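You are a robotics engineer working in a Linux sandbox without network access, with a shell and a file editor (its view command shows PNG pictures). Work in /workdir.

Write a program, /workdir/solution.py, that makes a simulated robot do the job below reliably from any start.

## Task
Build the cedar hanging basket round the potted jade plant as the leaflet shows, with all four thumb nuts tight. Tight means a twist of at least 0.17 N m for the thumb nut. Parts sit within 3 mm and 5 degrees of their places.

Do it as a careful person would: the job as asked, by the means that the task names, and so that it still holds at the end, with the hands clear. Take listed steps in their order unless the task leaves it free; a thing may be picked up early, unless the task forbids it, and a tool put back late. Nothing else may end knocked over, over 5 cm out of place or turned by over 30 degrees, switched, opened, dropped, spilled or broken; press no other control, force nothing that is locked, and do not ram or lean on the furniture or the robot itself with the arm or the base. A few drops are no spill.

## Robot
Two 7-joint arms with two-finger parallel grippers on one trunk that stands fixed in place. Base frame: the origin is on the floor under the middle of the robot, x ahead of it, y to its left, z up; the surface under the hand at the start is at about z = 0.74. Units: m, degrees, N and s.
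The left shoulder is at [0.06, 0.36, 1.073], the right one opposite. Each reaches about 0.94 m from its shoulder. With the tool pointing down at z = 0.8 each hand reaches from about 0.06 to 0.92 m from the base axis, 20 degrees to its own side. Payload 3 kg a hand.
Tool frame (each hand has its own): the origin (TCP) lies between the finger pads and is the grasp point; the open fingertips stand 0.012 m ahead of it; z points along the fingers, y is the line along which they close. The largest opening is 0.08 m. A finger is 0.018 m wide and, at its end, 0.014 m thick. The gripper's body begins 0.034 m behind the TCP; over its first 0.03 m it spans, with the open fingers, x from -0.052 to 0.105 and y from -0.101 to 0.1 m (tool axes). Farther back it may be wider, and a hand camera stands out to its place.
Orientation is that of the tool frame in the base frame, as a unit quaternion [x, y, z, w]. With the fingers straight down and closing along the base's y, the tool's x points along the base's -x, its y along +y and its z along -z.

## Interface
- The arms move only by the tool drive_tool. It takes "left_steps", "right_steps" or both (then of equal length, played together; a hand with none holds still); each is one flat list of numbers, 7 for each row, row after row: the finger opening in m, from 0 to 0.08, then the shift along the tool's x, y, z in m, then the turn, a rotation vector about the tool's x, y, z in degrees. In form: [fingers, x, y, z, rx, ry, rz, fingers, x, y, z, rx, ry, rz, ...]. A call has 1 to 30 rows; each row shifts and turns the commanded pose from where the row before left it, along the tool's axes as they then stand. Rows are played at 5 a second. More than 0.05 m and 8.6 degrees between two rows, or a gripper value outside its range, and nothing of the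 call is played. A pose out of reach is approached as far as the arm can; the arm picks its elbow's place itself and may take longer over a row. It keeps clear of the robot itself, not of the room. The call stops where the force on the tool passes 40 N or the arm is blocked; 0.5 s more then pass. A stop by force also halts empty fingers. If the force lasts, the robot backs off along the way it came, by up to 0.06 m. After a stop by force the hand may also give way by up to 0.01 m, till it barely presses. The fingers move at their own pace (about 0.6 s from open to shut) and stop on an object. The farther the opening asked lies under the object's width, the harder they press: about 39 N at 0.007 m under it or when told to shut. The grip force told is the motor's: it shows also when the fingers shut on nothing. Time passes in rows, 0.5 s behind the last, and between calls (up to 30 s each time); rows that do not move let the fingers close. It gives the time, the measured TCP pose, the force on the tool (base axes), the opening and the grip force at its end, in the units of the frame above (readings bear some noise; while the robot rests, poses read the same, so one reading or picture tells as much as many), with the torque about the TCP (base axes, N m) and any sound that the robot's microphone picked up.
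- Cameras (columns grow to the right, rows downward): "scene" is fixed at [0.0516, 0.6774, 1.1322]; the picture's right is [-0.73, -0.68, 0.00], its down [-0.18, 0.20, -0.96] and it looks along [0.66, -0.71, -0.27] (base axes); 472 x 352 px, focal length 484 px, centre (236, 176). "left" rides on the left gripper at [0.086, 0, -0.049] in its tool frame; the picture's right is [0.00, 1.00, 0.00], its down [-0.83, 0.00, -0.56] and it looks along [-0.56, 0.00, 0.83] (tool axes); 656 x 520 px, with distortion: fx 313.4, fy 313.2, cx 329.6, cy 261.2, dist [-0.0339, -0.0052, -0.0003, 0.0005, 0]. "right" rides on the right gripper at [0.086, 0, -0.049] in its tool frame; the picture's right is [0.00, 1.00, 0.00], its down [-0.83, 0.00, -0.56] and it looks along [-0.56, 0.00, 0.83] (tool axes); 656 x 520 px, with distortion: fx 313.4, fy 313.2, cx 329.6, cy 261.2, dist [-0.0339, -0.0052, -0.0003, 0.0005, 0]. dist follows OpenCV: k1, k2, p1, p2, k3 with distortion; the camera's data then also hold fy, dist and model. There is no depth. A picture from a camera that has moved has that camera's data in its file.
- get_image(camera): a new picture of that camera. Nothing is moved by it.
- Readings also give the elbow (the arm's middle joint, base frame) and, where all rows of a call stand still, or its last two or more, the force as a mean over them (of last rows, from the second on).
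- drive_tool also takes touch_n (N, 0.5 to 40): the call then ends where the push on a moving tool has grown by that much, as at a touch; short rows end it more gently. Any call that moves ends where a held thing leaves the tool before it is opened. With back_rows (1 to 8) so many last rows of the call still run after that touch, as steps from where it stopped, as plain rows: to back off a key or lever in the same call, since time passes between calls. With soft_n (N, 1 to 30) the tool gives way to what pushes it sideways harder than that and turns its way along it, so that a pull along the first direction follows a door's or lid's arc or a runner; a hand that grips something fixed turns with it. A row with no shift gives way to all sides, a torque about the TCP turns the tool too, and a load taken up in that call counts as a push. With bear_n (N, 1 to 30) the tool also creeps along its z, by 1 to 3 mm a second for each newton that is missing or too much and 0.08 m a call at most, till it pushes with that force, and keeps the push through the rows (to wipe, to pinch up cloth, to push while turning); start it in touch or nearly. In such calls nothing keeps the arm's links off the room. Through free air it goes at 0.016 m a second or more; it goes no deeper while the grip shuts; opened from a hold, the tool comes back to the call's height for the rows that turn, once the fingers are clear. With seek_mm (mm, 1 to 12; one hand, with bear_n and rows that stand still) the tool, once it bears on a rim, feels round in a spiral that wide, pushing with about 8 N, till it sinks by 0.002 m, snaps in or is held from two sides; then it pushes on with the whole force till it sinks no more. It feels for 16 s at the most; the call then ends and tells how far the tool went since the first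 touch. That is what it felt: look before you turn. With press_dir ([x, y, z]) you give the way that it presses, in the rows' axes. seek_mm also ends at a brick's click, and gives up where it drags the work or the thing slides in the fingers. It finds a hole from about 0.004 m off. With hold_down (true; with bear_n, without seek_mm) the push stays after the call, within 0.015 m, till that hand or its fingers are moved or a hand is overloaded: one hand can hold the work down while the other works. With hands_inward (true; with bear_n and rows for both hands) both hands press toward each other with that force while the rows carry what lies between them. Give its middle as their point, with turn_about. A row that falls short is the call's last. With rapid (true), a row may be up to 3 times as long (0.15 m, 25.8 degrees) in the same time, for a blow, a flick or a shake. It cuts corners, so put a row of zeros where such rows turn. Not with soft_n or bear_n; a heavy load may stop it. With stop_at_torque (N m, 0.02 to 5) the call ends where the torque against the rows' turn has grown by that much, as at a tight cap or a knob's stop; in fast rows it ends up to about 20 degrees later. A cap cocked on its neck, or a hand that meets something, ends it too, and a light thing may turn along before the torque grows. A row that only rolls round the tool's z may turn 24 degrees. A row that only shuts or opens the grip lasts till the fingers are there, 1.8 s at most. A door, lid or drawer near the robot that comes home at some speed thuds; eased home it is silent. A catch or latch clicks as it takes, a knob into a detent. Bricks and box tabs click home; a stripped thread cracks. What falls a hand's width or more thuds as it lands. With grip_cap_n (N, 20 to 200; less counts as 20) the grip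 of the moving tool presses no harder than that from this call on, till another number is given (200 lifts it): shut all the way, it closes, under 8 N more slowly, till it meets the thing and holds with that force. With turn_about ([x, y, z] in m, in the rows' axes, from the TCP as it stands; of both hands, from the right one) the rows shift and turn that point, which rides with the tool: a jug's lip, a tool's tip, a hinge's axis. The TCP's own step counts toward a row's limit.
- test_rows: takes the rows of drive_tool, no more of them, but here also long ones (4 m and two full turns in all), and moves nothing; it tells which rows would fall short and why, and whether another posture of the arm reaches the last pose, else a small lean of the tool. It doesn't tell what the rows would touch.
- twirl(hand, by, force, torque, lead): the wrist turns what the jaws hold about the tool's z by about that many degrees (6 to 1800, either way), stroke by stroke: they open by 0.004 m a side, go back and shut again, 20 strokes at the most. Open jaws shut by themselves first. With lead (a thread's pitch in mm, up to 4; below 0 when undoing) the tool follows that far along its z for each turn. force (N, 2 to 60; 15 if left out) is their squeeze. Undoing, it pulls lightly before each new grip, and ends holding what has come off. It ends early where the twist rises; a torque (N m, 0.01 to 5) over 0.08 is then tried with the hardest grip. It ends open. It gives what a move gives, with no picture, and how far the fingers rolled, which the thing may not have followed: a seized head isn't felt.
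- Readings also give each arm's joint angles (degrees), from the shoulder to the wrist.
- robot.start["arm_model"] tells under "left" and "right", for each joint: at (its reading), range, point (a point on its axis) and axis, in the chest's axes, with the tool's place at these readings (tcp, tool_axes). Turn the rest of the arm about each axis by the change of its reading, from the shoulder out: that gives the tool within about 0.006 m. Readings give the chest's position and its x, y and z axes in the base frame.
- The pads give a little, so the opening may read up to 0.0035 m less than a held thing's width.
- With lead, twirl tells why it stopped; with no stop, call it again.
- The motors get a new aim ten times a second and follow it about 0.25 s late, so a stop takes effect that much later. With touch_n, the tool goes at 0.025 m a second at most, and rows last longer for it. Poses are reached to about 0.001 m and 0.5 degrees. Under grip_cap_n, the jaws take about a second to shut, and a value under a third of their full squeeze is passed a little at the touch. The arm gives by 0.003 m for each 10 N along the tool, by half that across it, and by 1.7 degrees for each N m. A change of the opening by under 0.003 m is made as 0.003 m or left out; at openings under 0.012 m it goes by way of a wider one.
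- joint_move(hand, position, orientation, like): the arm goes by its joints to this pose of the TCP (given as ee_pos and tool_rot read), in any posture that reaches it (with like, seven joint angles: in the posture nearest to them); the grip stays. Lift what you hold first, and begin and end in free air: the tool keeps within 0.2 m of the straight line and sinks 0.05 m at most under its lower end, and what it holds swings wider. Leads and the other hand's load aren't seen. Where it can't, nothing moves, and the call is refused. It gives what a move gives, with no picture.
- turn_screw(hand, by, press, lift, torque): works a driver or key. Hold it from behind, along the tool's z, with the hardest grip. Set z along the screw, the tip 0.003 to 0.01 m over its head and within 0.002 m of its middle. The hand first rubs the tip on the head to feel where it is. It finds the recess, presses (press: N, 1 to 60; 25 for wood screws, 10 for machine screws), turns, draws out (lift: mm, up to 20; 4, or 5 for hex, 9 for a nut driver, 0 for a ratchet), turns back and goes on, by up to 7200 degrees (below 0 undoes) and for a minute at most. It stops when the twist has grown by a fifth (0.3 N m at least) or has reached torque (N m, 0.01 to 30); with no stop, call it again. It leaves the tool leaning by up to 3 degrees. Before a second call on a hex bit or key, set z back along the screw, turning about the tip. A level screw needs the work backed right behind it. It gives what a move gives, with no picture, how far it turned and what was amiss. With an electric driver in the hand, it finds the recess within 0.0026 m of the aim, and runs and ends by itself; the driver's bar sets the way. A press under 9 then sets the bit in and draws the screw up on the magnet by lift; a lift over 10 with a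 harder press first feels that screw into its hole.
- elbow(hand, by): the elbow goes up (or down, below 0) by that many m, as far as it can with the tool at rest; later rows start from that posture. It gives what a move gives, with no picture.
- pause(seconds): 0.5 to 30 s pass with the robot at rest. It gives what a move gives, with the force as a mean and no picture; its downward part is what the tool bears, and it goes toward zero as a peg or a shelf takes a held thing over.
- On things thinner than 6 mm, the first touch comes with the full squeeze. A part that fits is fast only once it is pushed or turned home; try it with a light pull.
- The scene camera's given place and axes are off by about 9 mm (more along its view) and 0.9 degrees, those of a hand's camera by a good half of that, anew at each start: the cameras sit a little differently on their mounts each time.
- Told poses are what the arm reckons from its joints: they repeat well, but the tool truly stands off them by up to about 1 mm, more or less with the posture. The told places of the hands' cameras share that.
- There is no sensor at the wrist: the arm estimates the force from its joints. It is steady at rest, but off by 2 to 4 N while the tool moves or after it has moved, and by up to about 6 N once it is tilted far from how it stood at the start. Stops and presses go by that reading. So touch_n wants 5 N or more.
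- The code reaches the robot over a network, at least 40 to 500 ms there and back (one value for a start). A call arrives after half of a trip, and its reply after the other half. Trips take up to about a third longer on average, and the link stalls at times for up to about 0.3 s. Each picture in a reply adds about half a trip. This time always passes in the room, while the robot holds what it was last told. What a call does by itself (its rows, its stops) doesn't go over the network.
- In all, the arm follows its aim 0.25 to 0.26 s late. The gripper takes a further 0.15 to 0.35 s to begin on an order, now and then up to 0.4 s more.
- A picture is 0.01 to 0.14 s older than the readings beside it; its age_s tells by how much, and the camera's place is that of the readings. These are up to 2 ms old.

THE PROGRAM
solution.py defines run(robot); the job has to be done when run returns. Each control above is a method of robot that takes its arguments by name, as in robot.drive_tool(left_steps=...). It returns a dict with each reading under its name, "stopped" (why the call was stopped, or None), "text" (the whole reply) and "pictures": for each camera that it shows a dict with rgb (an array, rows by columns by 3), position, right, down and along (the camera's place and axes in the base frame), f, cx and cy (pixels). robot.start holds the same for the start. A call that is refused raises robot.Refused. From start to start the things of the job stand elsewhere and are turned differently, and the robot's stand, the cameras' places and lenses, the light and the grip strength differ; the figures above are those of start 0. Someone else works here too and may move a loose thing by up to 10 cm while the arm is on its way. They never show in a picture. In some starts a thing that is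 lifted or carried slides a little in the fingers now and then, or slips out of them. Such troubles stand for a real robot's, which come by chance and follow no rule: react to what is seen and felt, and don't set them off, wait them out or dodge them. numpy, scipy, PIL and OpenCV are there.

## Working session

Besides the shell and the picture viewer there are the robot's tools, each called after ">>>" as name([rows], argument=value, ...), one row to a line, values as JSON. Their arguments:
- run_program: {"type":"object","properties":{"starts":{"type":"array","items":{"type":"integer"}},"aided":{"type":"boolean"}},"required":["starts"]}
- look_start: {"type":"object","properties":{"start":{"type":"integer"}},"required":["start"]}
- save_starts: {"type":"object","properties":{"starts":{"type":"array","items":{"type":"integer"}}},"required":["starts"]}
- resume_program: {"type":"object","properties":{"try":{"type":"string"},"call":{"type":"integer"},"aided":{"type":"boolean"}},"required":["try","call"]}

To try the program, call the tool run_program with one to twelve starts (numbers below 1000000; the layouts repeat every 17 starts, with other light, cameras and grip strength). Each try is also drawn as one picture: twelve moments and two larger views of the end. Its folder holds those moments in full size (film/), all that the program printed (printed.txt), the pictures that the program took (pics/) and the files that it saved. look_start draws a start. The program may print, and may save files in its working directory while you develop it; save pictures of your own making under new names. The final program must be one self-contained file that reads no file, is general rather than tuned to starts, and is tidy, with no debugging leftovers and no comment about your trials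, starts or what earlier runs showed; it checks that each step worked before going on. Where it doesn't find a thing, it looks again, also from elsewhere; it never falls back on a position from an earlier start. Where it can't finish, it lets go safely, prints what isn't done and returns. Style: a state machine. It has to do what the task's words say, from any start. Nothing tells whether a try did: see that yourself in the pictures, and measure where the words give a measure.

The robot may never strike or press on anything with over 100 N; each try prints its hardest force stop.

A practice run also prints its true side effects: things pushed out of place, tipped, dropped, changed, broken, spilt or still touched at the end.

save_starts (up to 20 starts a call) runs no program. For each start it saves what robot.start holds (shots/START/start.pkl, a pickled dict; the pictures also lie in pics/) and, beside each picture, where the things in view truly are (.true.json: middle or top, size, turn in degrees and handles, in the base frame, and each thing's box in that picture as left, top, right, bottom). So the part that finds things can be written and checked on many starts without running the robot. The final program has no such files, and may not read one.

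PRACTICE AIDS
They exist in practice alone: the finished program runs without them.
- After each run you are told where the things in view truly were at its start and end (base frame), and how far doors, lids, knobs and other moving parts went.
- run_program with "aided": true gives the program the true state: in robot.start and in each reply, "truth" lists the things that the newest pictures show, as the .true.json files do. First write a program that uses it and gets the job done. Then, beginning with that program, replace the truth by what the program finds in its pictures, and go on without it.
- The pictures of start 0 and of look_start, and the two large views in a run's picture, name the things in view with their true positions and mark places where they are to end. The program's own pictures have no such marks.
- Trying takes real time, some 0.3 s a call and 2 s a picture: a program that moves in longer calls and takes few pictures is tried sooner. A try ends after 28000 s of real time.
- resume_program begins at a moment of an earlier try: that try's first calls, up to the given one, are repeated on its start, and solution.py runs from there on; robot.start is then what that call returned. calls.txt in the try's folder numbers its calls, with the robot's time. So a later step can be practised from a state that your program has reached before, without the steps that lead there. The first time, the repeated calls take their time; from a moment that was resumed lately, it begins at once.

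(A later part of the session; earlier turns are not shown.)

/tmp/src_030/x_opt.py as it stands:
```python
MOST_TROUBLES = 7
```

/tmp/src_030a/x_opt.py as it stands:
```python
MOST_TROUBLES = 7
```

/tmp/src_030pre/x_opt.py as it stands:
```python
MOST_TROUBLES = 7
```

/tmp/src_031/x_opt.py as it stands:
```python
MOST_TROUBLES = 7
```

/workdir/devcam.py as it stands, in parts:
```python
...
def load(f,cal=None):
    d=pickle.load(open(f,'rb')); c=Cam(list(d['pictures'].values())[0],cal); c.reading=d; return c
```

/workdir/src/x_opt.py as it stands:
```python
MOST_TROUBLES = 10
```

```bash
cd /workdir && sed -n 270,520p src/26_world.py
```

```text
        for thing in sorted(blockers, key=lambda thing: thing.pose.p[0]):
            move = self.shift(thing, kept)
            if move:
                return move
        for thing in blockers:
            blocked = self.transfer([thing], lambda arm, grip: [thing.pose], (Use.BUILD, Use.CARRY))
            for other in blocked.blockers if blocked else []:
                move = self.shift(other, kept | around(thing.pose.p, 0.14))
                if move:
                    return move
        return next(filter(None, map(self.rake, blockers)), None)

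    def toward(self, things, goals):
        """The next move toward building one of the things in: that move itself, or one that prepares it."""
        direct = self.transfer(things, goals, (Use.BUILD,))
        if direct and not direct.blockers:
            return direct, True
        if direct:
            kept = around((direct.thing.pose @ direct.grip.pose).p, 0.13) | around(direct.goal.p, 0.13)
            move = self.make_way(direct.blockers, kept)
            if move:
                return move, False
        for thing in sorted(things, key=lambda thing: thing.pose.p[0]):
            def good(pose):
                old, thing.pose = thing.pose, pose
                move = self.transfer([thing], goals, (Use.BUILD,))
                thing.pose = old
                return move and not move.blockers

            raked = self.rake(thing, good)
            move = raked if raked and good(raked.goal) else self.shift(thing, False, good) or raked
            if move:
                return move, False
        move = self.make_way(things, around(self.floor.pose.p, 0.15))
        move = move or self.tug(lambda: any(self.holds(thing, (Use.BUILD, Use.CARRY), self.room(thing), 1) for thing in things))
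        if move is None:
            raise Trouble("no way to take the %s" % things[0].shape.name)
        return move, False

    def tug(self, freed):
        """A move that draws the basket away by one of its rods, so far that freed() holds; or None."""
        start, whole, others = self.floor.pose, self.room(), self.room(self.floor, *self.built())
        for length, seat in product((0.05, 0.08, 0.11, 0.14), SEATS[NUT]):
            way = [start.shifted(part * length * unit(start.R @ at_height(seat.p, 0))) for part in (0.5, 1)]
            if not others.clear([hull for pose in way for hull in thing_hull(FLOOR, pose, 0.002)]):
                continue
            self.floor.pose = way[-1]
            helps = freed() and (not self.built() or self.workable(way[-1], SHORT_STROKE))
            self.floor.pose = start
            width = NUT_WIDTH if seat not in self.open_seats(NUT) else ROD_WIDTH
            for arm, turn, pitch in product(self.arms, (0, 20, -20, 40, -40), NUT_PITCHES) if helps else []:
                grip = Grip(Use.TUG, Pose(seat.p) @ nut_grip(bearing(-seat.p) + turn, pitch).pose, NUT_OPENING, width, 0.0)
                if (arm.chain.reaches(start @ grip.pose) and whole.clear(arm_hulls(arm, start @ grip.pose, grip.opening)[1:])
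                        and all(self.access(arm, pose @ grip.pose, grip.opening, others) == [] for pose in way)):
                    return Move(arm, self.floor, grip, way[-1], [])
        return None

    # ------------------------------------------------------------ parts that have fallen

    def perched(self, part):
        """Whether a part is a slat that lies or leans on something."""
        on_end = abs(part.pose.R[2, 0]) > 0.99 and part.pose.p[2] < self.level + 0.105
        return part.loose and part.shape is SLAT and part.pose.p[2] > self.level + 0.0135 and not on_end

    def lay_flat(self, slat, good):
        """A move that lays a slat on a good spot of the table, with that face up that is uppermost now; or None."""
        pose = slat.pose @ rolled(180 * (slat.pose.R[2, 1:].sum() < 0))
        roll = rolled(-90 * (pose.R[2, 1] > pose.R[2, 2]))
        slat.pose = pose @ roll
        move = self.shift(slat, False, lambda spot: good(spot @ roll.inverse())) if slat.pose.tilt < 60 else None
        slat.pose = pose
        return move and move._replace(grip=move.grip._replace(use=Use.CARRY, pose=roll @ move.grip.pose), goal=move.goal @ roll.inverse())

    def swings(self, part, room):
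        """The swings that suit the way a part lies, as (arm, swing, the loose things in the way)."""
        for swing in SWINGS.get(part.shape, []):
            tool = part.pose @ swing.grip.pose
            if swing.before[2] @ part.pose.R[2] > (0.75 if part.shape is SLAT else 0.95):
                for arm in sorted(self.arms, key=lambda arm: self.strain(arm, tool)):
                    met = self.access(arm, tool, swing.grip.opening, room)
                    if met is not None:
                        yield arm, swing, met

    def toward_upright(self, part):
        """The next move toward getting a part to lie on the table the right way up."""
        room, later = self.room(part), self.later_room(part)

        def good(spot):
            landed = Thing(part.shape, self.landing(part.shape, spot))
            if landed.upright:
                return self.holds(landed, (Use.BUILD,), later, 1)
            return any(swing.helps and not met for _, swing, met in self.swings(landed, room))

        move = self.perched(part) and self.lay_flat(part, good)
        if move:
            return move
        options = list(self.swings(part, room))
        free = [[(arm, swing) for arm, swing, met in options if not met and swing.helps == helps] for helps in (True, False)]
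        for arm, swing in free[0][:6] + free[1][:4]:
            for spot in self.spots(part, False, swing.after)[:1500]:
                spot = spot.raised(0.002 * (part.shape is NUT))
                if self.access(arm, spot @ swing.grip.pose, swing.grip.opening, room, 0.003) == [] and good(spot):
                    return Move(arm, part, swing.grip, spot, [])
        move = self.lay_flat(part, good) if part.shape is SLAT and not self.perched(part) else None
        move = move or self.make_way(min([met for _, _, met in options if met], key=len, default=[]), around(part.pose.p, 0.14))
        move = move or self.tug(lambda: any(not met for _, _, met in self.swings(part, self.room(part))))
        if move is None:
            raise Trouble("no way to turn the %s the right way up" % part.shape.name)
        return move

    def nut_goals(self, seat, strokes):
        """The nut is set on its rod halfway through a stroke."""
        def goals(arm, grip):
            poses = [Pose(self.floor.pose(seat.p), tool_axes(stroke.middle, stroke.pitch) @ grip.pose.R.T)
                     for stroke in strokes if stroke.arm is arm]
            return [pose for pose in poses if pose.tilt < 1]
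        return goals

    def seat_goals(self, shape):
        poses = [self.floor.pose @ seat @ flat_pose(0, 0, 0, yaw) for seat in self.open_seats(shape) for yaw in (0, 180)]
        return lambda arm, grip: poses

    # ------------------------------------------------------------ where the basket has to stand

    def strokes(self, floor, seat):
        """For each arm and pitch the widest stroke at a rod of the whole basket, with the floor at the pose `floor`."""
        room = Room([], np.vstack([self.fixed, floor(UPPER_WORKS)]), self.level)
        nut = floor(seat.p)
        for pitch, arm in product(NUT_PITCHES, self.arms):
            best, low = Stroke(arm, pitch, 0, 0), None
            for yaw in bearing(floor.p - nut) + np.arange(-50, 51, 5.0):
                tools = [Pose(nut + z * UP, tool_axes(yaw, pitch)) for z in (0.009, 0.035)]
                if all(arm.chain.reaches(tool) and room.clear([(tool, PALM), (tool, FLANGE)] + link_hulls(arm, tool), 0.003)
                       for tool in tools):
                    low = yaw if low is None else low
                    best = Stroke(arm, pitch, low, yaw) if yaw - low > best.width else best
                else:
                    low = None
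            yield best

    def workable(self, floor, least=LEAST_STROKE):
        """Whether all nuts can be turned with the floor at this pose."""
        return all(any(stroke.width >= least for stroke in self.strokes(floor, seat)) for seat in SEATS[NUT])

    def obtainable(self, part, floor):
        """Whether a part that lies far out can be fetched past the basket, with the floor at this pose."""
        room = Room([], np.vstack([self.fixed, floor(WHOLE_BASKET if part.shape is NUT else OPEN_BASKET)]), self.level)
        return self.holds(part, (Use.CARRY,), room, 1) or self.rake(part, lambda pose: False, room)

    def next_rod(self):
        """The seat of a nut that is hardest to work at, and the strokes that leave room to set a nut on there."""
        strokes = {seat: list(self.strokes(self.floor.pose, seat)) for seat in self.open_seats(NUT)}
        seat = min(strokes, key=lambda seat: max(stroke.width for stroke in strokes[seat]))
        return seat, [stroke for stroke in strokes[seat] if stroke.width >= 40]

    def later_room(self, thing):
        """The room round a thing once the whole basket stands at its site."""
        others = [other for other in self.things if other is not thing]
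        return Room(others, np.vstack([self.fixed, (self.goal or self.floor.pose)(WHOLE_BASKET)]), self.level)

    def tidy(self, kept=False):
        """A move that puts aside a thing that the whole basket would keep the hands from, or None."""
        site = self.goal or self.floor.pose
        empty, room = Room([], np.empty((0, 3)), self.level), Room([], site(WHOLE_BASKET), self.level)
        stranded = [thing for thing in self.things if thing.loose and np.linalg.norm(thing.pose.p - site.p) < 0.27
                    and self.holds(thing, (Use.BUILD,), empty, 1) and not self.holds(thing, (Use.BUILD,), room, 1)]
        return next(filter(None, (self.shift(thing, kept) for thing in stranded)), None)

    def sweep(self, goal):
        """The floor's poses on its way to a goal: toward the robot, then sideways, then round."""
        start = self.floor.pose
        corners = [start, Pose([goal.p[0], *start.p[1:]], start.R), Pose(goal.p, start.R), goal]
        poses = [start]
        for a, b in zip(corners, corners[1:]):
            count = int(max(a.gap(b)[0] / 0.03, a.gap(b)[1] / 6)) + 1
            poses += [a.nudged(a.twist_to(b) * (i + 1) / count) for i in range(count)]
        return poses

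    def slide(self, goal):
        """A move that slides the basket to a goal, or None."""
        bars = [thing.place for thing in self.built(SLAT)] or RAILS
        grips = [grip for bar in bars if bar.p[2] > max(bar.p[2] for bar in bars) - 0.01 for grip in bar_grips(bar)]
        whole, others = self.room(), self.room(self.floor, *self.built())
        poses = self.sweep(goal)
        swept = others.in_the_way([hull for pose in poses[1:] for hull in thing_hull(FLOOR, pose, 0.006)])
        options = [(grip.cost + self.strain(arm, self.floor.pose @ grip.pose) + self.strain(arm, goal @ grip.pose), arm, grip)
                   for grip in grips for arm in self.arms if swept is not None]
        best = None
        for _, arm, grip in sorted(options, key=lambda option: option[0]):
            met = [self.access(arm, pose @ grip.pose, grip.opening, others if i else whole) for i, pose in enumerate(poses[::2] + [goal])]
            rolls = [arm.chain.posture(pose @ grip.pose).roll for pose in poses]
            if None not in met and np.ptp(rolls) < 150:
                blockers = list(dict.fromkeys(sum(met, swept)))
                if best is None or len(blockers) < len(best.blockers):
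                    best = Move(arm, self.floor, grip, goal, blockers)
                if len(blockers) == len(swept):
                    break
        return best

    def toward_site(self):
        """The next move toward getting the basket to a workable place with room round it; None once it is there."""
        if self.built(PLANT):
            return None if self.workable(self.floor.pose, SHORT_STROKE) else self.tug(lambda: True)
        self.goal = self.goal or self.site()
        if self.goal is None:
            return self.tidy()
        move = self.slide(self.goal)
        kept = footprint([Thing(FLOOR, pose) for pose in self.sweep(self.goal)], 0.015)
        if move and move.blockers:
            tools = [around((pose @ move.grip.pose).p, 0.12) for pose in (self.floor.pose, self.goal)]
            tall = any(thing.shape.tall for thing in move.blockers)
            move = self.make_way(move.blockers, kept | np.any(tools, 0) if tall else kept)
        elif move:
            move = self.tidy(kept) or move
        if move is None:
            self.goal = None
            raise Trouble("no way to bring the basket within reach")
        return move

    def sites(self):
        """Poses for the floor near NUT_SITE, those first that take the least moving of things and keep off the table's edge."""
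        start, others = self.floor.pose, self.room(self.floor, *self.built())
        options = []
        for dx, dy, turn in product(np.arange(-0.06, 0.05, 0.02), np.arange(-0.1, 0.11, 0.02), (-10, -5, 0, 5)):
            goal = flat_pose(*NUT_SITE.p[:2] + (dx, dy), self.level, start.yaw + wrap(NUT_SITE.yaw - start.yaw, 90) + turn)
            hulls = [hull for pose in self.sweep(goal)[1:] for hull in thing_hull(FLOOR, pose, 0.006)]
            met = others.in_the_way(hulls + thing_hull(FLOOR, goal, 0.045))
            if met is not None:
                near = sum(thing.shape.tall and np.linalg.norm(thing.pose.p - goal.p) < 0.22 for thing in others.things)
                options.append((len(met) + near + 4 * np.hypot(dx, dy) + 30 * max(0, -dx - 0.02) + abs(turn) / 50, goal))
        return [goal for _, goal in sorted(options, key=lambda option: option[0])]

    def site(self):
        """A better pose for the floor, at which the nuts can be turned and the far parts fetched; None if it may stay."""
        far = [part for part in self.things if part.loose and not self.grips(part, (Use.BUILD,))]
        for wanted in (far, []):
            def suits(floor, least):
                return all(self.obtainable(part, floor) for part in wanted) and self.workable(floor, least)

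            if suits(self.floor.pose, LEAST_STROKE):
                return None
            for least, goal in product((LEAST_STROKE + 10, LEAST_STROKE + 5), self.sites()):
                if suits(goal, least) and self.slide(goal):
                    return goal if np.any(np.array(goal.gap(self.floor.pose)) > (0.008, 2.0)) else None
        raise Trouble("no place for the basket")


def around(point, radius):
    return np.linalg.norm(GRID - point[:2], axis=2) < radius
```

```bash
cd /workdir && cat src/30_skills.py
```

```text
# ---------------------------------------------------------------- handling things

IN_HAND = {SLAT: (0.003, 0.0004, 0.002, 1.0, 4.0, 1.0), PLANT: (0.002, 0.001, 0.002, 3.0, 0.7, 0),
           HANGER: (0.002, 0.0004, 0.002, 1.5, 4.0, 2.0), NUT: (0.0007, 0.0003, 0.0015, 0.5, 3.0, 0)}
# The points of a part that lead the way onto the rods or into the ring, and how well they have to be lined up.
LEADS = {SLAT: (np.array([[-ROD_OFFSET, 0, -0.01], [ROD_OFFSET, 0, -0.01]]), 0.0011), PLANT: (np.zeros((1, 3)), 0.0012),
         HANGER: (CORNERS, 0.0011), NUT: (np.array([[0, 0, -0.008]]), 0.0007)}
THREAD_TURN = 6 * 360                 # a nut meets its seat after about so many degrees
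FULL_TWIST = 0.36                     # N m; about all that the pads can pass on to a nut
PROOF_TWIST = 0.22                    # N m; a nut that bears this is tight


class Hands:
    """What the hands do. Each skill checks its result and raises Trouble if it is not as it should be."""

    def __init__(self, world):
        self.world = world
        self.lay = None               # how the thing that was taken last lay before

    # ------------------------------------------------------------ going and looking

    def follow_route(self, arm, tool):
        *corners, tool = self.world.route(arm, tool)
        arm.cruise(*corners)
        if corners[-1].gap(tool)[0] > 0.001:
            arm.cruise(tool)

    def park(self, arm):
        if arm.pose.gap(arm.parking)[0] > 0.02:
            self.follow_route(arm, arm.parking)

    def travel(self, arm, tool):
        for other in self.world.arms:
            if other is not arm:
                self.park(other)
        self.follow_route(arm, tool)

    def locate(self, thing, views, give=STANDING, material=None):
        """Fits a thing to the views, of which the last one has to show it; in the end only by one material, if given."""
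        before, scene = thing.pose, self.world.standing
        share, count = fit(thing, views[-1:], scene, give, (0.008, 0.004, 0.002), riders=thing.slats(scene))
        if share < 0.4 or count < 10:
            thing.pose = before
            raise Trouble("the %s is not where it should be" % thing.shape.name)
        fit(thing, views, scene, give, (0.003, 0.0015), material)

    def recognise(self, part, view):
        """Finds out from a close view where and which way up a loose part lies."""
        if not Finder([view], self.world.level).recognise(part, self.world.standing, 0.45):
            raise Trouble("the %s is not where it should be" % part.shape.name)

    def measure_load(self, arm, view):
        """Fits the load's pose in the hand anew. Returns how far it has sunk in the fingers, or None if it is not seen."""
        load, before, trials = arm.load, arm.load.pose, []
        for sag in (0.0, 0.008, 0.016):
            load.pose = before.raised(-sag)
            share, _ = fit(load, [view], self.world.standing, IN_HAND[load.shape], (0.008, 0.004, 0.002, 0.0015), frame=view.tool)
            trials.append(Trial(share - 10 * sag, load.pose))
        best = max(trials, key=lambda trial: trial.share)
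        load.pose = best.pose if best.share > 0.35 else before
        view.held = [Thing(load.shape, load.pose)]
        return arm.pose.p[2] - (best.pose @ before.inverse())(arm.pose.p)[2] if best.share > 0.35 else None

    def watch(self, arm):
        """A picture that shows the load still well in the hand."""
        view = arm.look()
        sunk = self.measure_load(arm, view)
        if sunk is None or sunk > 0.006:
            raise Trouble("the %s has slid in the hand" % arm.load.shape.name)
        return view

    # ------------------------------------------------------------ taking and letting go

    def reach_for(self, move):
        """Brings the open fingers down to their grip, by eye."""
        arm, thing, grip = move.arm, move.thing, move.grip
        arm.opening, planned = grip.opening, thing.pose
        self.travel(arm, (planned @ grip.pose).raised(HOVER))
        views = [arm.look()]
        if thing.loose and grip.use is not Use.RAKE:
            self.recognise(thing, views[0])
            if np.any(np.array(planned.gap(thing.pose)) > (0.015, 12)):
                raise Surprise("the %s lies otherwise than was thought" % thing.shape.name)
        give = ANYHOW if thing.upright and thing.pose.tilt > 1 or self.world.perched(thing) else STANDING
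        self.locate(thing, views, give)
        for _ in range(2):
            tool = thing.pose @ grip.pose
            if not self.world.room(thing).clear(approach_hulls(arm, tool.raised(0.001), grip.opening), -0.0015):
                raise Trouble("the way to the %s is not free" % thing.shape.name)
            way = [tool.shifted(0.035 * unit(UP - tool.R[2, 1] * tool.R[:, 1])), tool] if len(views) == 1 else [tool]
            if not arm.move(*way, step=0.005, rest=3, touch_n=9):
                raise Trouble("the hand met something on its way to the %s" % thing.shape.name)
            arm.aim = arm.pose
            views.append(arm.look())
            self.locate(thing, views, give)
            if np.all(np.array(arm.pose.gap(thing.pose @ grip.pose)) < (0.0025, 2.0)):
                break

    def grasp(self, arm, width):
        arm.jaws(0.0)
        if abs(arm.width - width) > 0.003:
            raise Trouble("the fingers did not close on what they should")

    def take(self, move):
        arm, thing = move.arm, move.thing
        self.reach_for(move)
        nominal = move.grip.pose.inverse()
        place = nominal.shifted(((arm.pose.inverse() @ thing.pose).p - nominal.p) * (1, 0, 1))
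        self.grasp(arm, move.grip.width)
        self.lay = thing.pose
        arm.load, thing.base, thing.place = thing, arm, place
        arm.go(arm.aim.raised(0.02), step=0.005)
        self.watch(arm)

    def let_go(self, arm, opening):
        """Opens the fingers and draws the hand back up."""
        if arm.load:
            arm.load.rest_on(None)
            arm.load = None
        arm.play([opening, opening] + arm.chain.path(arm.aim, arm.aim.raised(0.02), 0.01))
        arm.go(arm.chain.within(arm.aim.raised(HOVER - 0.02)))

    def tool_for(self, arm, pose):
        """The tool's pose that puts the load at a pose."""
        return pose @ arm.load.place.inverse()

    def set_down(self, arm, goal, opening):
        thing = arm.load
        self.travel(arm, self.tool_for(arm, goal.raised(0.02)))
        if self.measure_load(arm, arm.look()) is not None:
            arm.go(self.tool_for(arm, goal.raised(0.006)))
        arm.move(arm.aim.raised(goal.p[2] - thing.pose.p[2] - 0.001), step=0.002, rest=1, touch_n=6)
        self.let_go(arm, opening)
        thing.pose = self.world.landing(thing.shape, Pose(thing.pose.p, goal.R))
        self.recognise(thing, arm.look())

    # ------------------------------------------------------------ moving things on the table

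    def perform(self, move):
        """Carries out a move that prepares the building."""
        arm, thing, grip = move.arm, move.thing, move.grip
        if grip.use in (Use.SLIDE, Use.TUG):
            self.slide(move)
        elif grip.use is Use.RAKE:
            self.rake(move)
        else:
            self.take(move)
            self.set_down(arm, move.goal, grip.opening)

    def slide(self, move):
        arm, floor = move.arm, move.thing
        self.reach_for(move)
        self.grasp(arm, move.grip.width)
        hold = floor.pose.inverse() @ arm.aim
        way = [pose @ hold for pose in (self.world.sweep(move.goal) if move.grip.use is Use.SLIDE else (floor.pose, move.goal))]
        arrived = arm.play([pose for a, b in zip(way, way[1:]) for pose in arm.chain.path(a, b, 0.016, 4.0)] + way[-1:] * 2)
        floor.pose = flat_pose(*(arm.pose @ hold.inverse()).p[:2], self.world.level, (arm.pose @ hold.inverse()).yaw)
        self.let_go(arm, move.grip.opening)
        self.locate(floor, [arm.look()])
        if not arrived:
            raise Trouble("the basket stuck on its way")
        self.world.goal = None

    def rake(self, move):
        arm, slat = move.arm, move.thing
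        shift = at_height(move.goal.p - slat.pose.p, 0)
        self.reach_for(move)
        arm.move(arm.aim.shifted(shift), step=0.005, rest=1, touch_n=15)
        arm.go(arm.aim.shifted(-0.004 * unit(shift)), step=0.005)
        slat.pose, pivot = slat.pose.shifted(shift - 0.003 * unit(shift)), Pose(arm.pose.p)
        arm.go(arm.chain.within(arm.aim.raised(HOVER)))
        poses = [pivot @ flat_pose(0, 0, 0, turn) @ pivot.inverse() @ slat.pose for turn in range(-30, 31, 5)]
        if not Finder([arm.look()], self.world.level).place(slat, poses, self.world.standing, 0.45):
            raise Trouble("the slat is not where it should be")

    # ------------------------------------------------------------ building parts in

    def line_up(self, arm, seat):
        """Brings the load to just above the rods' tips, over its seat (a pose in the floor's frame).

        Returns the level shift that is still to be made on the way down.
        """
        load, floor = arm.load, self.world.floor
        leads, tolerance = LEADS[load.shape]
        entry = seat.raised(ROD_TOP - seat.p[2] - load.shape.low[2])
        self.travel(arm, self.world.outlook(arm, self.tool_for(arm, (floor.pose @ entry).raised(0.015))))
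        views = []
        for attempt in range(5):
            if attempt:
                tool = self.tool_for(arm, self.corrected(load, (floor.pose @ entry).raised(0.004)))
                arm.go(tool.raised(0.01), tool, step=0.02)
            views = views[:1] + [self.watch(arm)]
            self.locate(floor, views, KNOWN, "steel" if load.shape is NUT else None)
            misses = ((floor.pose @ entry)(leads) - load.pose(leads)) * (1, 1, 0)
            if attempt and np.linalg.norm(misses, axis=1).max() < tolerance:
                break
        return 0.6 * misses.mean(0)

    @staticmethod
    def corrected(load, goal):
        """The goal, but with as much of the load's present turn as is too small for the wrist to set right."""
        twist = load.pose.twist_to(goal)
        twist[3:5] *= np.degrees(np.linalg.norm(twist[3:5])) > 0.8
        twist[5] *= load.shape is not NUT and abs(np.degrees(twist[5])) > 0.25
        return load.pose.nudged(twist)

    def enter(self, arm, seat):
        """Lines the load up and lowers it past the rods' tips. If it catches, lifts it again and returns False."""
        miss = self.line_up(arm, seat)
        held, start = arm.load.place, arm.aim
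        free = arm.move(start.shifted(miss - 0.014 * UP), step=0.002, rest=3, touch_n=9)
        self.watch(arm)
        if free and held.gap(arm.load.place)[1] < 2.0:
            return True
        arm.go(start.raised(0.01), step=0.005)
        return False

    def lower(self, arm, goal, wiggle):
        """Lowers the load into its seat; with a wiggle, after lifting and turning it a little. False if it sticks."""
        part = arm.load
        if wiggle:
            arm.move(arm.aim.raised(0.005), step=0.002, rest=3)
            self.watch(arm)
            arm.move(self.tool_for(arm, Pose(at_height(goal.p, part.pose.p[2] + 0.002), spin("z", wiggle) @ goal.R)), rest=2)
        for above, step in ((0.004, 0.005), (-0.001, 0.002)):
            drop = goal.p[2] + above - part.pose.p[2]
            if drop < 0 and not arm.move(arm.aim.raised(drop), step=step, rest=2, touch_n=9):
                break
        return part.pose.p[2] - goal.p[2] < 0.005

    def build_in(self, move):
        """Takes a slat, the plant or the hanger and lowers it into its seat."""
        arm, part, floor = move.arm, move.thing, self.world.floor
        seat = floor.pose.inverse() @ move.goal
        self.take(move)
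        if not any(self.enter(arm, seat) for _ in range(3)):
            raise Trouble("the %s catches on its way in" % part.shape.name)
        if not any(self.lower(arm, floor.pose @ seat, wiggle) for wiggle in (0, 0.5, -0.5)):
            raise Trouble("the %s sticks above its seat" % part.shape.name)
        hold = part.place.inverse()
        self.let_go(arm, move.grip.opening)
        part.pose = flat_pose(*part.pose.p[:2], (floor.pose @ seat).p[2], part.pose.yaw)
        self.inspect(arm, part)
        if part.shape is PLANT:
            self.centre(move._replace(grip=move.grip._replace(pose=Pose(move.grip.pose.p, hold.R))), seat)
        if not self.world.settle(part):
            raise Trouble("the %s does not sit in its seat" % part.shape.name)

    def inspect(self, arm, part):
        """Measures the basket and a part that was just put into it, in one picture."""
        view = arm.look()
        self.locate(self.world.floor, [view], KNOWN)
        self.locate(part, [view], KNOWN if part.shape is PLANT else SEATED)

    def measure_leaves(self, arm, plant):
        """Measures the plant's yaw in a picture from right above it."""
        axes = tool_axes(arm.pose.yaw + 180, 20)
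        self.travel(arm, Pose(plant.pose.p + 0.34 * UP - axes @ arm.lens.mount.p, axes))
        view = arm.look()
        offsets = np.arange(0.008, 0.027, 0.001)[:, None, None] * circle(UP, 180)
        yaw = leaf_yaw(offsets, view.sample("green", view.project(plant.pose.p + 0.13 * UP + offsets)))
        plant.pose = Pose(plant.pose.p, spin("z", plant.pose.yaw + wrap(yaw - plant.pose.yaw, 180)))

    def centre(self, move, seat):
        """The ring leaves the pot more play than its place allows: this sets it right, by its trunk."""
        arm, plant, grip = move.arm, move.thing, move.grip
        lead = np.zeros(6)
        for attempt in range(4):
            self.measure_leaves(arm, plant)
            miss = plant.pose.twist_to(self.world.floor.pose @ seat) * (1, 1, 0, 0, 0, 1)
            if np.linalg.norm(miss[:2]) < 0.0013 and abs(np.degrees(miss[5])) < 2.5:
                break
            lead += 0.7 * miss * (attempt > 0)
            start, end = plant.pose @ grip.pose, plant.pose.nudged(miss + lead) @ grip.pose
            arm.go(start.raised(HOVER))
            arm.go(start, step=0.01)
            self.grasp(arm, grip.width)
            arm.move(start.raised(0.004), end.raised(0.004), end, step=0.002, turn=2.0, rest=2, touch_n=12)
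            self.let_go(arm, grip.opening)
            plant.pose = plant.pose.nudged(miss)
            self.inspect(arm, plant)

    def start_nut(self, move):
        """Takes a nut and sets it on its rod."""
        arm, nut, floor = move.arm, move.thing, self.world.floor
        seat = floor.pose.inverse() @ move.goal
        self.take(move)
        miss = self.line_up(arm, seat)
        depth = (floor.pose @ seat).p[2] + THREAD_LENGTH - nut.pose.p[2]
        arm.move(arm.aim.shifted(at_height(miss, depth - 0.001)), step=0.0015, rest=2, touch_n=7)
        if nut.pose.p[2] - (floor.pose @ seat).p[2] > THREAD_LENGTH + 0.0025:
            arm.play([arm.aim] * 2, bear_n=8, seek_mm=3, press_dir=[float(v) for v in -UP @ arm.pose.R])
        self.watch(arm)
        if nut.pose.p[2] - (floor.pose @ seat).p[2] > THREAD_LENGTH + 0.0025:
            raise Trouble("the nut did not go onto its rod")
        self.let_go(arm, move.grip.opening)
        self.locate(nut, [arm.look()], SEATED)
        if not self.world.settle(nut):
            raise Trouble("the nut does not sit on its rod")

    def tighten(self, nut):
        """Turns a nut down, stroke by stroke, till it has stood the twist three times running."""
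        world, seat = self.world, self.world.seat_of(nut)
        stroke = max(world.strokes(world.floor.pose, seat), key=lambda s: min(s.width, 100) + s.pitch - s.arm.pose.gap(nut.pose)[0])
        if stroke.width < 30:
            raise Trouble("there is no room to turn the nut")
        arm = stroke.arm
        self.reach_for(Move(arm, nut, nut_grip(stroke.middle - nut.pose.yaw, stroke.pitch), nut.pose, []))
        axis = at_height(nut.pose.p, world.level + seat.p[2])

        def tool(yaw):
            return nut_grip(yaw, stroke.pitch).pose.shifted(axis)

        turned, stood, unloaded = 0.0, 0, []
        while stood < 3:
            if turned > THREAD_TURN + 720:
                raise Trouble("the nut does not tighten")
            arrived = arm.play([NUT_OPENING] + arm.chain.path(arm.aim, tool(stroke.high)) + [tool(stroke.high), 0.0])
            if not arrived or abs(arm.width - NUT_WIDTH) > 0.003:
                raise Trouble("the fingers did not close on the nut")
            unloaded.append(arm.torque[2])
            limit = (FULL_TWIST if turned < THREAD_TURN + 180 else PROOF_TWIST) + np.median(unloaded) - arm.torque[2]
            width, pace = (min(stroke.width, 45), 2.5) if stood or turned + stroke.width > THREAD_TURN - 60 else (stroke.width, 8.0)
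            free = arm.move(tool(stroke.high - width), turn=pace, rest=1, stop_at_torque=float(max(limit, 0.1)))
            if not free and "torque" not in arm.stopped:
                raise Trouble("the hand was stopped at the nut: %s" % arm.stopped)
            turned += wrap(stroke.high - arm.pose.yaw - 180)
            stood = 0 if free else stood + 1
        self.let_go(arm, NUT_OPENING)
        nut.place = Pose(seat.p)
        self.inspect(arm, nut)
        above, nut.place = nut.place.p[2] - seat.p[2], Pose(seat.p)
        if above > 0.003:
            raise Trouble("the nut is stuck above its seat")
        world.tight.append(nut)

    def overview(self, arm):
        """A picture of the whole basket from an arm's side."""
        floor = self.world.floor.pose
        yaw = bearing(floor.p - arm.chain.shoulder)
        self.travel(arm, Pose(floor.p - 0.05 * heading(yaw) + 0.37 * UP, tool_axes(yaw, 5)))
        return arm.look()

    # ------------------------------------------------------------ after trouble

    def free(self, arm):
        """Puts down what a hand still holds: on a free spot, or if that has failed, right where it is. Then raises the hand."""
        load, world = arm.load, self.world
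        if load:
            arm.jaws(0.0)
            self.measure_load(arm, arm.look())
        if load and arm.width > 0.003 and not world.threaded(load):
            lay, self.lay = self.lay, None
            if lay:
                return self.put_away(arm, lay)
            arm.move(arm.aim.raised(world.level - load.cloud[:, 2].min()), step=0.005, rest=1, touch_n=6)
        if load or arm.pose.p[2] < world.level + 0.3:
            self.let_go(arm, min(max(arm.opening, arm.width + 0.008, 0.02), OPEN))

    def put_away(self, arm, lay):
        load, opening = arm.load, min(arm.width + 0.012, OPEN)
        room = self.world.room(load)
        for spot in self.world.spots(load, False, None if Thing(load.shape, lay).upright else lay.R):
            if self.world.access(arm, self.tool_for(arm, spot), opening, room, 0.003) == []:
                arm.move(arm.aim.raised(0.02), step=0.005, rest=1)
                return self.set_down(arm, spot, opening)
        raise Trouble("there is no room to put the %s down" % load.shape.name)
```

```bash
cd /workdir && cat src/40_job.py; cat t_kin.py; cat /tmp/d2.py
```

```text
# ---------------------------------------------------------------- the job

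# Where each hand looks from to take stock: x, y, z, yaw and pitch of the tool.
SURVEY = {"left": [(0.48, 0.16, 1.05, 0, 25), (0.62, 0.15, 1.06, 0, 10), (0.58, 0.10, 1.03, 55, 0), (0.58, 0.10, 1.03, 0, -5),
                   (0.58, 0.10, 1.03, -70, 0), (0.60, 0.10, 1.03, -130, 10), (0.68, 0.10, 1.03, -185, 0),
                   (0.74, 0.12, 1.08, -180, 25)],
          "right": [(0.50, -0.32, 1.05, 0, 25), (0.62, -0.42, 1.08, 0, 10), (0.66, -0.52, 1.08, 50, 10),
                    (0.72, -0.25, 1.08, -55, 10), (0.58, -0.08, 1.03, -55, 0), (0.58, -0.08, 1.03, 0, -5),
                    (0.58, -0.04, 1.03, 70, 0), (0.60, -0.04, 1.03, 130, 10), (0.68, -0.04, 1.03, 185, 0),
                    (0.74, -0.32, 1.08, 170, 25)]}
NOMINAL_LEVEL = 0.74
MOST_TROUBLES = 25
MOST_SEARCHES = 5
MOST_STEPS = 200


class State(Enum):
    SURVEY = "find the parts"
    UPRIGHT = "turn fallen parts the right way up"
    SITE = "bring the basket's floor within reach"
    SLATS = "stack the slats"
    PLANT = "set the plant in the ring"
    HANGER = "put the hanger on the rods"
    NUTS = "put the nuts on and tighten them"
    CHECK = "check the basket"
    RECOVER = "free the hands"
    STOP = "stand clear"
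    DONE = "done"


class Job:
    """The state machine. Each state is a method of its name that returns the next state."""

    def __init__(self, robot):
        self.robot = robot
        self.arms = [Arm(robot, name) for name in HANDS]
        self.world = self.hands = None
        self.troubles, self.searches, self.astray = 0, 0, []

    def run(self, state=State.SURVEY):
        steps = 0
        while state is not State.DONE:
            steps += 1
            state = State.STOP if steps > MOST_STEPS else state
            try:
                state = getattr(self, state.name.lower())()
            except (Trouble, self.robot.Refused) as trouble:
                print("Trouble (%s): %s" % (state.value, trouble))
                self.troubles += 1
                if state is State.STOP or self.troubles >= MOST_TROUBLES or self.searches >= MOST_SEARCHES:
                    state = State.DONE if state is State.STOP else State.STOP
                else:
                    state = State.UPRIGHT if isinstance(trouble, Surprise) else State.RECOVER

    def look_round(self, arm):
        """One hand's views of the table; after each trouble from slightly other places."""
        lift = max([thing.cloud[:, 2].max() - 0.99 for thing in self.world.things] + [0.0]) if self.world else 0.0
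        aside = min(0.015 * self.troubles, 0.04) * heading(137.5 * self.troubles)
        poses = [arm.chain.within(Pose(aside + (x, y, z + lift), tool_axes(yaw, pitch))) for x, y, z, yaw, pitch in SURVEY[arm.name]]
        views = []
        arm.opening = OPEN
        for pose in poses:
            if self.world:
                self.hands.travel(arm, pose)
            else:
                arm.cruise(pose)
            views.append(arm.look())
        return views

    def survey(self):
        views, levels = [], []
        for arm, other in zip(self.arms, self.arms[::-1]):
            if not self.world:
                other.cruise(Pose(at_height(other.pose.p, 1.12), other.pose.R), other.parking)
                arm.go(Pose(at_height(arm.pose.p, 1.08), arm.pose.R))
            own = self.look_round(arm)
            levels.append(self.world.level if self.world else calibrate(arm.lens, own, NOMINAL_LEVEL))
            views += own
        if None in levels:
            raise Trouble("the cameras could not be calibrated")
        finder = Finder(views, float(np.mean(levels)))
        things = finder.kit(self.world.things if self.world else [])
        missing = [shape.name for shape in KIT if lacking(shape, things)]
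        self.searches = self.searches + 1 if missing else 0
        if missing:
            raise Trouble("not found: " + ", ".join(missing))
        if self.world:
            self.world.things = things
            for thing in sorted(things, key=lambda thing: thing.pose.p[2]):
                if thing.loose:
                    self.world.settle(thing)
        else:
            self.world = World(self.arms, finder.level, things, *finder.surroundings(things))
            self.hands = Hands(self.world)
        return State.UPRIGHT

    def upright(self):
        fallen = list(filter(self.world.perched, self.world.things)) or [thing for thing in self.world.things if not thing.upright]
        if not fallen:
            return State.SITE
        self.hands.perform(self.world.toward_upright(fallen[0]))
        return State.UPRIGHT

    def site(self):
        move = self.world.toward_site()
        if move is None:
            return State.SLATS
        self.hands.perform(move)
        return State.SITE

    def build(self, shape, state, following):
        """One move toward building in all parts of a kind."""
        if not self.world.loose(shape):
            return following
        move, direct = self.world.toward(self.world.loose(shape), self.world.seat_goals(shape))
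        (self.hands.build_in if direct else self.hands.perform)(move)
        return state

    def slats(self):
        return self.build(SLAT, State.SLATS, State.PLANT)

    def plant(self):
        return self.build(PLANT, State.PLANT, State.HANGER)

    def hanger(self):
        return self.build(HANGER, State.HANGER, State.NUTS)

    def nuts(self):
        world = self.world
        slack = [nut for nut in world.built(NUT) if nut not in world.tight]
        if slack:
            self.hands.tighten(slack[0])
        elif world.loose(NUT):
            move, direct = world.toward(world.loose(NUT), world.nut_goals(*world.next_rod()))
            (self.hands.start_nut if direct else self.hands.perform)(move)
        else:
            return State.CHECK
        return State.NUTS

    def check(self):
        world = self.world
        views = [self.hands.overview(arm) for arm in self.arms]
        self.hands.locate(world.floor, views, KNOWN)
        self.astray = [part for part in world.built() if not world.stays(part, views)]
        return State.STOP

    def recover(self):
        for arm in self.arms if self.world else []:
            self.hands.free(arm)
        return State.SURVEY

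    def stop(self):
        for lack in self.lacks():
            print("Not done:", lack)
        for arm in self.arms if self.world else []:
            if arm.load or arm.opening == 0:
                self.hands.free(arm)
            self.hands.park(arm)
        return State.DONE

    def lacks(self):
        if not self.world:
            return ["the parts were not found, so nothing is built"]
        counts = [(len(self.world.loose(shape)), shape.name, "not built in") for shape in SEATS]
        counts.append((KIT[NUT] - len(self.world.tight), NUT.name, "not tight"))
        counts += [(1, part.shape.name, "not seen in its place") for part in self.astray]
        return ["%d x %s %s" % count for count in counts if count[0]]


def run(robot):
    Job(robot).run()
import dev
from t_plan import *
from fk import fk
class Kin:
    class Refused(Exception): pass
    def __init__(s,n=0):
        s.start=FakeRobot(n).start; s.q={h:np.array(s.start[h+"_joint angles"],float) for h in HANDS}; s.reset(); s.tag=""
    def reset(s): s.stat=dict(wall=(0,""),lat=(0,""),q3=(0,""),lim=(-99,""),dev=(0,""),jm=0,calls=0,rows=0)
    def note(s,k,v,h):
        if v>s.stat[k][0]: s.stat[k]=(round(float(v),3),"%s %s %s"%(h[0],s.tag,np.round(s.q[h]).astype(int)))
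    def reply(s,h):
        T=fk(s.start,h,s.q[h])[2]
        return {h+"_ee_pos":T.p,h+"_tool_rot":Rotation.from_matrix(T.R).as_quat(),h+"_contact_force":[0]*3,h+"_torque":[0]*3,h+"_grip_width":s.arms[h].width,h+"_joint angles":s.q[h],"stopped":None}
    def check(s,h):
        p,a,T=fk(s.start,h,s.q[h]); r=np.array(s.start["arm_model"][h]["range"])
        if h=="right": s.note("wall",p[3]@heading(-116),h)
        s.note("lat",abs((p[3]-p[1])@heading(bearing(p[5]-p[1])+90)),h); s.note("q3",abs(s.q[h][2]),h)
        s.note("lim",max((r[:,0]-s.q[h]).max(),(s.q[h]-r[:,1]).max()),h)
    def drive_tool(s,**k):
        key=next(x for x in k if x.endswith("_steps")); h=key[:-6]; C=s.arms[h].chain; T=fk(s.start,h,s.q[h])[2]; s.stat["calls"]+=1
        for row in np.array(k[key]).reshape(-1,7):
            s.stat["rows"]+=1
            if not row[1:].any(): continue
            for t in (0.5,1): s.q[h]=C.follow(s.q[h],T@Pose(t*row[1:4],rotation(np.radians(t*row[4:]))))
            T=T@Pose(row[1:4],rotation(np.radians(row[4:]))); s.check(h)
        return s.reply(h)
    def joint_move(s,hand,position,orientation,like):
        T=Pose(position,Rotation.from_quat(orientation).as_matrix()); C=s.arms[hand].chain; q=np.array(like)
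        for _ in range(4): q=C.follow(q,T)
        s.note("dev",fk(s.start,hand,(q+s.q[hand])/2)[2].gap(T)[0],hand); s.q[hand]=q; s.stat["jm"]+=1
        return s.reply(hand)
def play(W,K,H,verbose):
    for n in range(45):
        shape=next((s for s in (SLAT,PLANT,HANGER,NUT) if W.loose(s)),None)
        if shape is None: break
        final=False
        m=None if W.built() else W.toward_site()
        if m: pass
        elif shape is NUT: m,final=W.toward(W.loose(NUT),W.nut_goals(*W.next_rod()))
        else: m,final=W.toward(W.loose(shape),W.seat_goals(shape))
        a=m.arm; K.tag=say(m,final); verbose and print(K.tag,end=" ")
        a.opening=a.width=m.grip.opening; tool=m.thing.pose@m.grip.pose
        H.travel(a,tool.raised(HOVER)); a.go(tool)
        if m.grip.use in (Use.BUILD,Use.CARRY):
            m.thing.rest_on(a); a.load=m.thing; a.opening=0; a.width=m.grip.width; a.go(tool.raised(0.02))
            if final:
                seat=W.floor.pose.inverse()@m.goal; entry=seat.raised(ROD_TOP-seat.p[2]-m.thing.shape.low[2]); over=(W.floor.pose@entry).raised(0.015)@m.grip.pose
                H.travel(a,W.outlook(a,over)); a.go(over)
            else: H.travel(a,(m.goal@m.grip.pose).raised(0.02))
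            a.go(m.goal@m.grip.pose)
        elif m.grip.use is Use.SLIDE: a.go(*[p@m.grip.pose for p in W.sweep(m.goal)]); W.goal=None
        else: a.go(m.goal@m.grip.pose)
        a.load=None; m.thing.base=None; m.thing.pose=m.goal; a.opening=a.width=m.grip.opening; a.go(a.chain.within(a.aim.raised(HOVER)))
        if final: m.thing.rest_on(W.floor)
        if final and shape is NUT:
            nut=m.thing; seat=W.seat_of(nut); s=max(W.strokes(W.floor.pose,seat),key=lambda s:min(s.width,100)+s.pitch-s.arm.pose.gap(nut.pose)[0]); a=s.arm
            K.tag="tighten %s %.0f"%(nut.pose.p[:2].round(2),s.width); verbose and print("<%.0f>"%s.width,end=" ")
            T=lambda y: nut_grip(y,s.pitch).pose.shifted(nut.pose.p)
            H.travel(a,T(s.middle).raised(HOVER)); a.go(T(s.middle))
            for _ in range(22 if "-c" in sys.argv else 2): a.go(T(s.high)); a.go(T(s.low))
            a.go(a.aim.raised(HOVER))
    K.tag="end"
    for a in W.arms: H.park(a)
    return n
if __name__=="__main__":
  for d in sorted(glob.glob("runs/014*")+glob.glob("runs/031*"))[int(sys.argv[1]):int(sys.argv[2])]:
    K=Kin(); arms=[Arm(K,h) for h in HANDS]; K.arms={a.name:a for a in arms}
    if "014" in d[:8]: W=world_of(d)
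    else:
        from devw import restore
        W=restore(sorted(glob.glob(d+"/s0*.pkl"))[0])
    W.arms=arms; H=Hands(W); K.tag="survey"
    for a in arms:
        a.read(K.reply(a.name)); a.aim=a.pose; a.look=lambda: None
    J=Job.__new__(Job); J.world=None; J.troubles=0
    for a,o in zip(arms,arms[::-1]):
        o.cruise(Pose(at_height(o.pose.p,1.12),o.pose.R),o.parking); a.go(Pose(at_height(a.pose.p,1.08),a.pose.R)); J.look_round(a)
    try: n=play(W,K,H,"-v" in sys.argv)
    except Trouble as e: n="FAIL %s %s"%(K.tag,e)
    print(d[5:],n,"moves;",*["%s %s"%(k,K.stat[k]) for k in ("jm","calls","rows")])
    for k in ("wall","lat","q3","lim","dev"): print("     ",k,*K.stat[k])
import sys; sys.path.insert(0,"/workdir"); sys.argv=["x"]
from t_kin import *
d="runs/014_start36"
K=Kin(); arms=[Arm(K,h) for h in HANDS]; K.arms={a.name:a for a in arms}; W=world_of(d); W.arms=arms; H=Hands(W)
for a in arms: a.read(K.reply(a.name)); a.aim=a.pose
_c=K.reply
def rep(h):
    if K.tag[:9] in ("l:Rs(0.84","l:Bs(0.77") and h=="left":
        T=fk(K.start,h,K.q[h])[2]; P=arms[0].chain.posture(T); print(T.p.round(2),"yaw %.0f tilt %.0f bend %.0f elbow %.2f"%(wrap(T.yaw+180),180-T.tilt,P.bend,P.elbow),np.round(K.q[h]).astype(int))
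    return _c(h)
K.reply=rep
play(W,K,H,False)
```

```bash
cd /workdir && ./mk.sh src/x_opt.py; time python3 /tmp/d2.py 2>&1 | tail -40; cat mk.sh; cat lg.sh; cat res.sh
```

```text
[0.85 0.14 0.86] yaw 178 tilt 45 bend -4 elbow 0.30 [  14   55   -3   78  -62    6 -109]
[0.85 0.14 0.83] yaw 178 tilt 45 bend -5 elbow 0.31 [  15   59   -6   76  -63    4 -106]
[0.85 0.14 0.77] yaw 178 tilt 45 bend -8 elbow 0.32 [  18   67  -10   69  -65    1 -101]
[0.78 0.15 0.77] yaw 178 tilt 45 bend -18 elbow 0.31 [ 49  74 -55  82 -68 -24 -61]
[0.78 0.15 0.83] yaw 178 tilt 45 bend -15 elbow 0.29 [ 46  63 -50  81 -91 -20 -48]
[0.77 0.15 0.82] yaw 178 tilt 29 bend 5 elbow 0.28 [  37   82  -64   41 -114  -50   -2]
Traceback (most recent call last):
  File "/tmp/d2.py", line 12, in <module>
    play(W,K,H,False)
    ~~~~^^^^^^^^^^^^^
  File "/workdir/t_kin.py", line 43, in play
    H.travel(a,tool.raised(HOVER)); a.go(tool)
    ~~~~~~~~^^^^^^^^^^^^^^^^^^^^^^
  File "<string>", line 1967, in travel
  File "<string>", line 1955, in follow_route
  File "<string>", line 1183, in cruise
  File "<string>", line 1159, in arrive
dev.Trouble: the left hand fell short
#!/bin/bash
# usage: mk.sh [extra files]   dev build with logging
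cd /workdir; cat src/[0-9]*.py src/x_log.py "$@" > solution.py; python3 -m py_compile solution.py
#!/bin/bash
# lg.sh RUN [from-time to-time] [-v]: condensed log
d=$(ls -d runs/$1 runs/$1* 2>/dev/null | head -1); a=${2:-0}; b=${3:-99999}
if [ "$4" == "-v" ]; then awk -v a=$a -v b=$b '$1>=a && $1<=b' $d/log.txt | cut -c1-210; 
elif [ "$4" == "-f" ]; then awk -v a=$a -v b=$b '$1>=a && $1<=b' $d/log.txt | awk '!($2=="." && $0 !~ /STOP/) && $2!="look"' | sed 's/  */ /g' | cut -c1-210;
else awk -v a=$a -v b=$b '$1>=a && $1<=b' $d/log.txt | grep -E "TROUBLE|PERFORM|BUILD_IN|START_NUT|TIGHTEN|STOP|END|STATE (survey|recover|check)|-> line" | sed 's/  */ /g' | cut -c1-230; fi
#!/bin/bash
# res.sh RUN CALL [extra files]: build for resuming
f=$(ls /workdir/runs/$1*/s$(printf %04d $2).pkl); echo "RESUME = \"$f\"" > /tmp/x_res.py; shift; shift; ./mk.sh /tmp/x_res.py "$@"; echo $f
real	0m5.246s
user	0m5.353s
sys	0m0.046s
```

```bash
cd /workdir && cat t_plan.py t_near.py; python3 -c "
import pickle;s=pickle.load(open('shots/0/start.pkl','rb'));print(s['arm_model']['left']['range'])"
```

```text
from dev import *
from t_find import draw
import time
SH={s.name:s for s in (FLOOR,SLAT,NUT,PLANT,HANGER)}
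def world_of(d):
    w=pickle.load(open(d+"/world.pkl","rb")); arms=[Arm(FakeRobot(),h) for h in HANDS]
    fixed=w["leaves"]; fixed=fixed[fixed[:,0]>0.5]
    return World(arms,w["level"],[Thing(SH[n],Pose(p,R)) for n,p,R in w["things"]],w["free"]&(GRID[...,0]>NEAREST),fixed)
FAILS=[]
def say(m,t): return "%s:%s%s(%.2f,%.2f)>(%.2f,%.2f)%s"%(m.arm.name[0],m.grip.use.name[0] if not t else "*",m.thing.shape.name[0],*m.thing.pose.p[:2],*m.goal.p[:2],"")
def simulate(W,out,verbose=True):
    site=None; ims=[]; slow=0
    for n in range(45):
        t=time.time(); shape=next((s for s in (SLAT,PLANT,HANGER,NUT) if W.loose(s)),None)
        if shape is None: break
        final=False
        m=None if W.built() else W.toward_site()
        if m:
            if m.thing is W.floor: out.append("[%.0f]"%m.goal.yaw); W.goal=None
            elif not W.goal: out.append("tidy")
        elif shape is NUT:
            seat,st=W.next_rod(); out.append("<%d>"%max(s.width for s in st))
            m,final=W.toward(W.loose(NUT),W.nut_goals(seat,st))
        else: m,final=W.toward(W.loose(shape),W.seat_goals(shape))
        dt=time.time()-t; slow+=dt
        out.append(say(m,final)+("{%.0fs}"%dt if dt>3 else ""))
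        for a in W.arms:
            if a is not m.arm: a.pose=a.parking
        a=m.arm; a.opening=a.width=m.grip.opening
        try:
            W.route(a,(m.thing.pose@m.grip.pose).raised(HOVER)); a.pose=(m.thing.pose@m.grip.pose).raised(0.02)
            if m.grip.use in (Use.BUILD,Use.CARRY):
                a.pose=m.thing.pose@m.grip.pose; m.thing.rest_on(a); a.load=m.thing
                W.route(a,(m.goal@m.grip.pose).raised(0.09 if final else 0.02))
        except Trouble as e: out.append("!!ROUTE%d"%(a.load is not None)); FAILS.append((a,a.pose,a.load,m))
        a.load=None; m.thing.base=None; m.thing.pose=m.goal; a.pose=(m.goal@m.grip.pose).raised(HOVER)
        if final: m.thing.rest_on(W.floor)
    print(n,"moves, plan %.0fs:"%slow," ".join(out) if verbose else "")
if __name__=="__main__":
    ims=[]
    print({s.name:[sum(g.use is u for g in G) for u in Use] for s,G in GRIPS.items()})
    for d in sorted(sum([glob.glob("runs/%s*" % a) for a in sys.argv[1:]], [])):
        print(d[-7:],end=" "); 
        out=[]; W=world_of(d)
        try: simulate(W,out)
        except Exception as e:
            print(" ".join(out),"\n   FAIL",repr(e)); pickle.dump([(t.shape.name,t.place.p,t.place.R,t.base is not None) for t in W.things],open("v/fail%s.pkl"%d.split("start")[1],"wb"))
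        ims.append(draw(W.things,W.free,W.fixed))
    mont(ims,min(3,len(ims)),"v/m.png")
from t_plan import *
rng=np.random.default_rng(int(sys.argv[2])); kind=sys.argv[1]
D=sorted(glob.glob("runs/014*"))
def advance(W,stop):
    for n in range(45):
        if stop(W): return
        shape=next((s for s in (SLAT,PLANT,HANGER,NUT) if W.loose(s)),None); final=False
        m=None if W.built() else W.toward_site()
        if m:
            if m.thing is W.floor: W.goal=None
        elif shape is NUT: m,final=W.toward(W.loose(NUT),W.nut_goals(*W.next_rod()))
        else: m,final=W.toward(W.loose(shape),W.seat_goals(shape))
        m.thing.pose=m.goal
        if final: m.thing.rest_on(W.floor)
bad=0;N=0
for d in D:
    W=world_of(d); shape={"nut":NUT,"slat":SLAT}[kind]; k=rng.integers(4 if shape is NUT else 6)
    advance(W,lambda W:(len(W.built(NUT))==k and W.built(HANGER)) if shape is NUT else (len(W.built(SLAT))==k and W.floor.pose.p[0]<0.62))
    saved=[(t,t.base,t.place) for t in W.things]; part=W.loose(shape)[0]
    for trial in range(int(sys.argv[3])):
        for t,b,p in saved: t.base,t.place=b,p
        while True:
            p=W.floor.pose(np.r_[rng.uniform(-.19,.19,2),0]); yaw=rng.uniform(0,360) if shape is NUT or rng.random()<.4 else W.floor.pose.yaw+90*rng.integers(2)+rng.normal()*8
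            ax=spin("y",rng.choice([0,0,67,90,180])) if shape is NUT else spin("x",rng.choice([0,90]))
            part.pose=lying(shape,spin("z",yaw)@ax,p,W.level)
            if np.abs(W.floor.pose.inverse()(part.cloud)[:,:2]).max(1).min()>0.1 and not (footprint([part],0.002)&footprint([t for t in W.things if t.loose and t is not part],0)).any() and W.free[tuple(np.rint((p[:2]-GRID[0,0])/CELL).astype(int))]: break
        q=part.pose.p-W.floor.pose.p; out=["k%d floor(%.2f,%.2f) at(%.2f,%.2f) yaw %.0f tilt %.0f:"%(k,*W.floor.pose.p[:2],*q[:2],part.pose.yaw,part.pose.tilt)]; t0=time.time(); N+=1
        try:
            for n in range(9):
                final=False
                if not part.upright: m=W.toward_upright(part)
                elif shape is NUT: m,final=W.toward([part],W.nut_goals(*W.next_rod()))
                else: m,final=W.toward([part],W.seat_goals(shape))
                out.append(say(m,final))
                for a in W.arms: a.pose=a.parking; a.opening=a.width=m.grip.opening
                W.route(m.arm,(m.thing.pose@m.grip.pose).raised(HOVER))
                m.thing.pose=m.goal if m.thing is W.floor or final else W.landing(m.thing.shape,m.goal)
                if final: break
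            else: raise Trouble("loop")
            if "-v" in sys.argv: print(*out,"%.0fs"%(time.time()-t0))
        except Trouble as e: bad+=1; print("FAIL",*out,e,"%.0fs"%(time.time()-t0))
print(bad,"of",N)
[[-164.0, 164.0], [-99.0, 99.0], [-164.0, 164.0], [6.0, 174.0], [-164.0, 164.0], [-33.0, 179.0], [-209.0, 119.0]]
```

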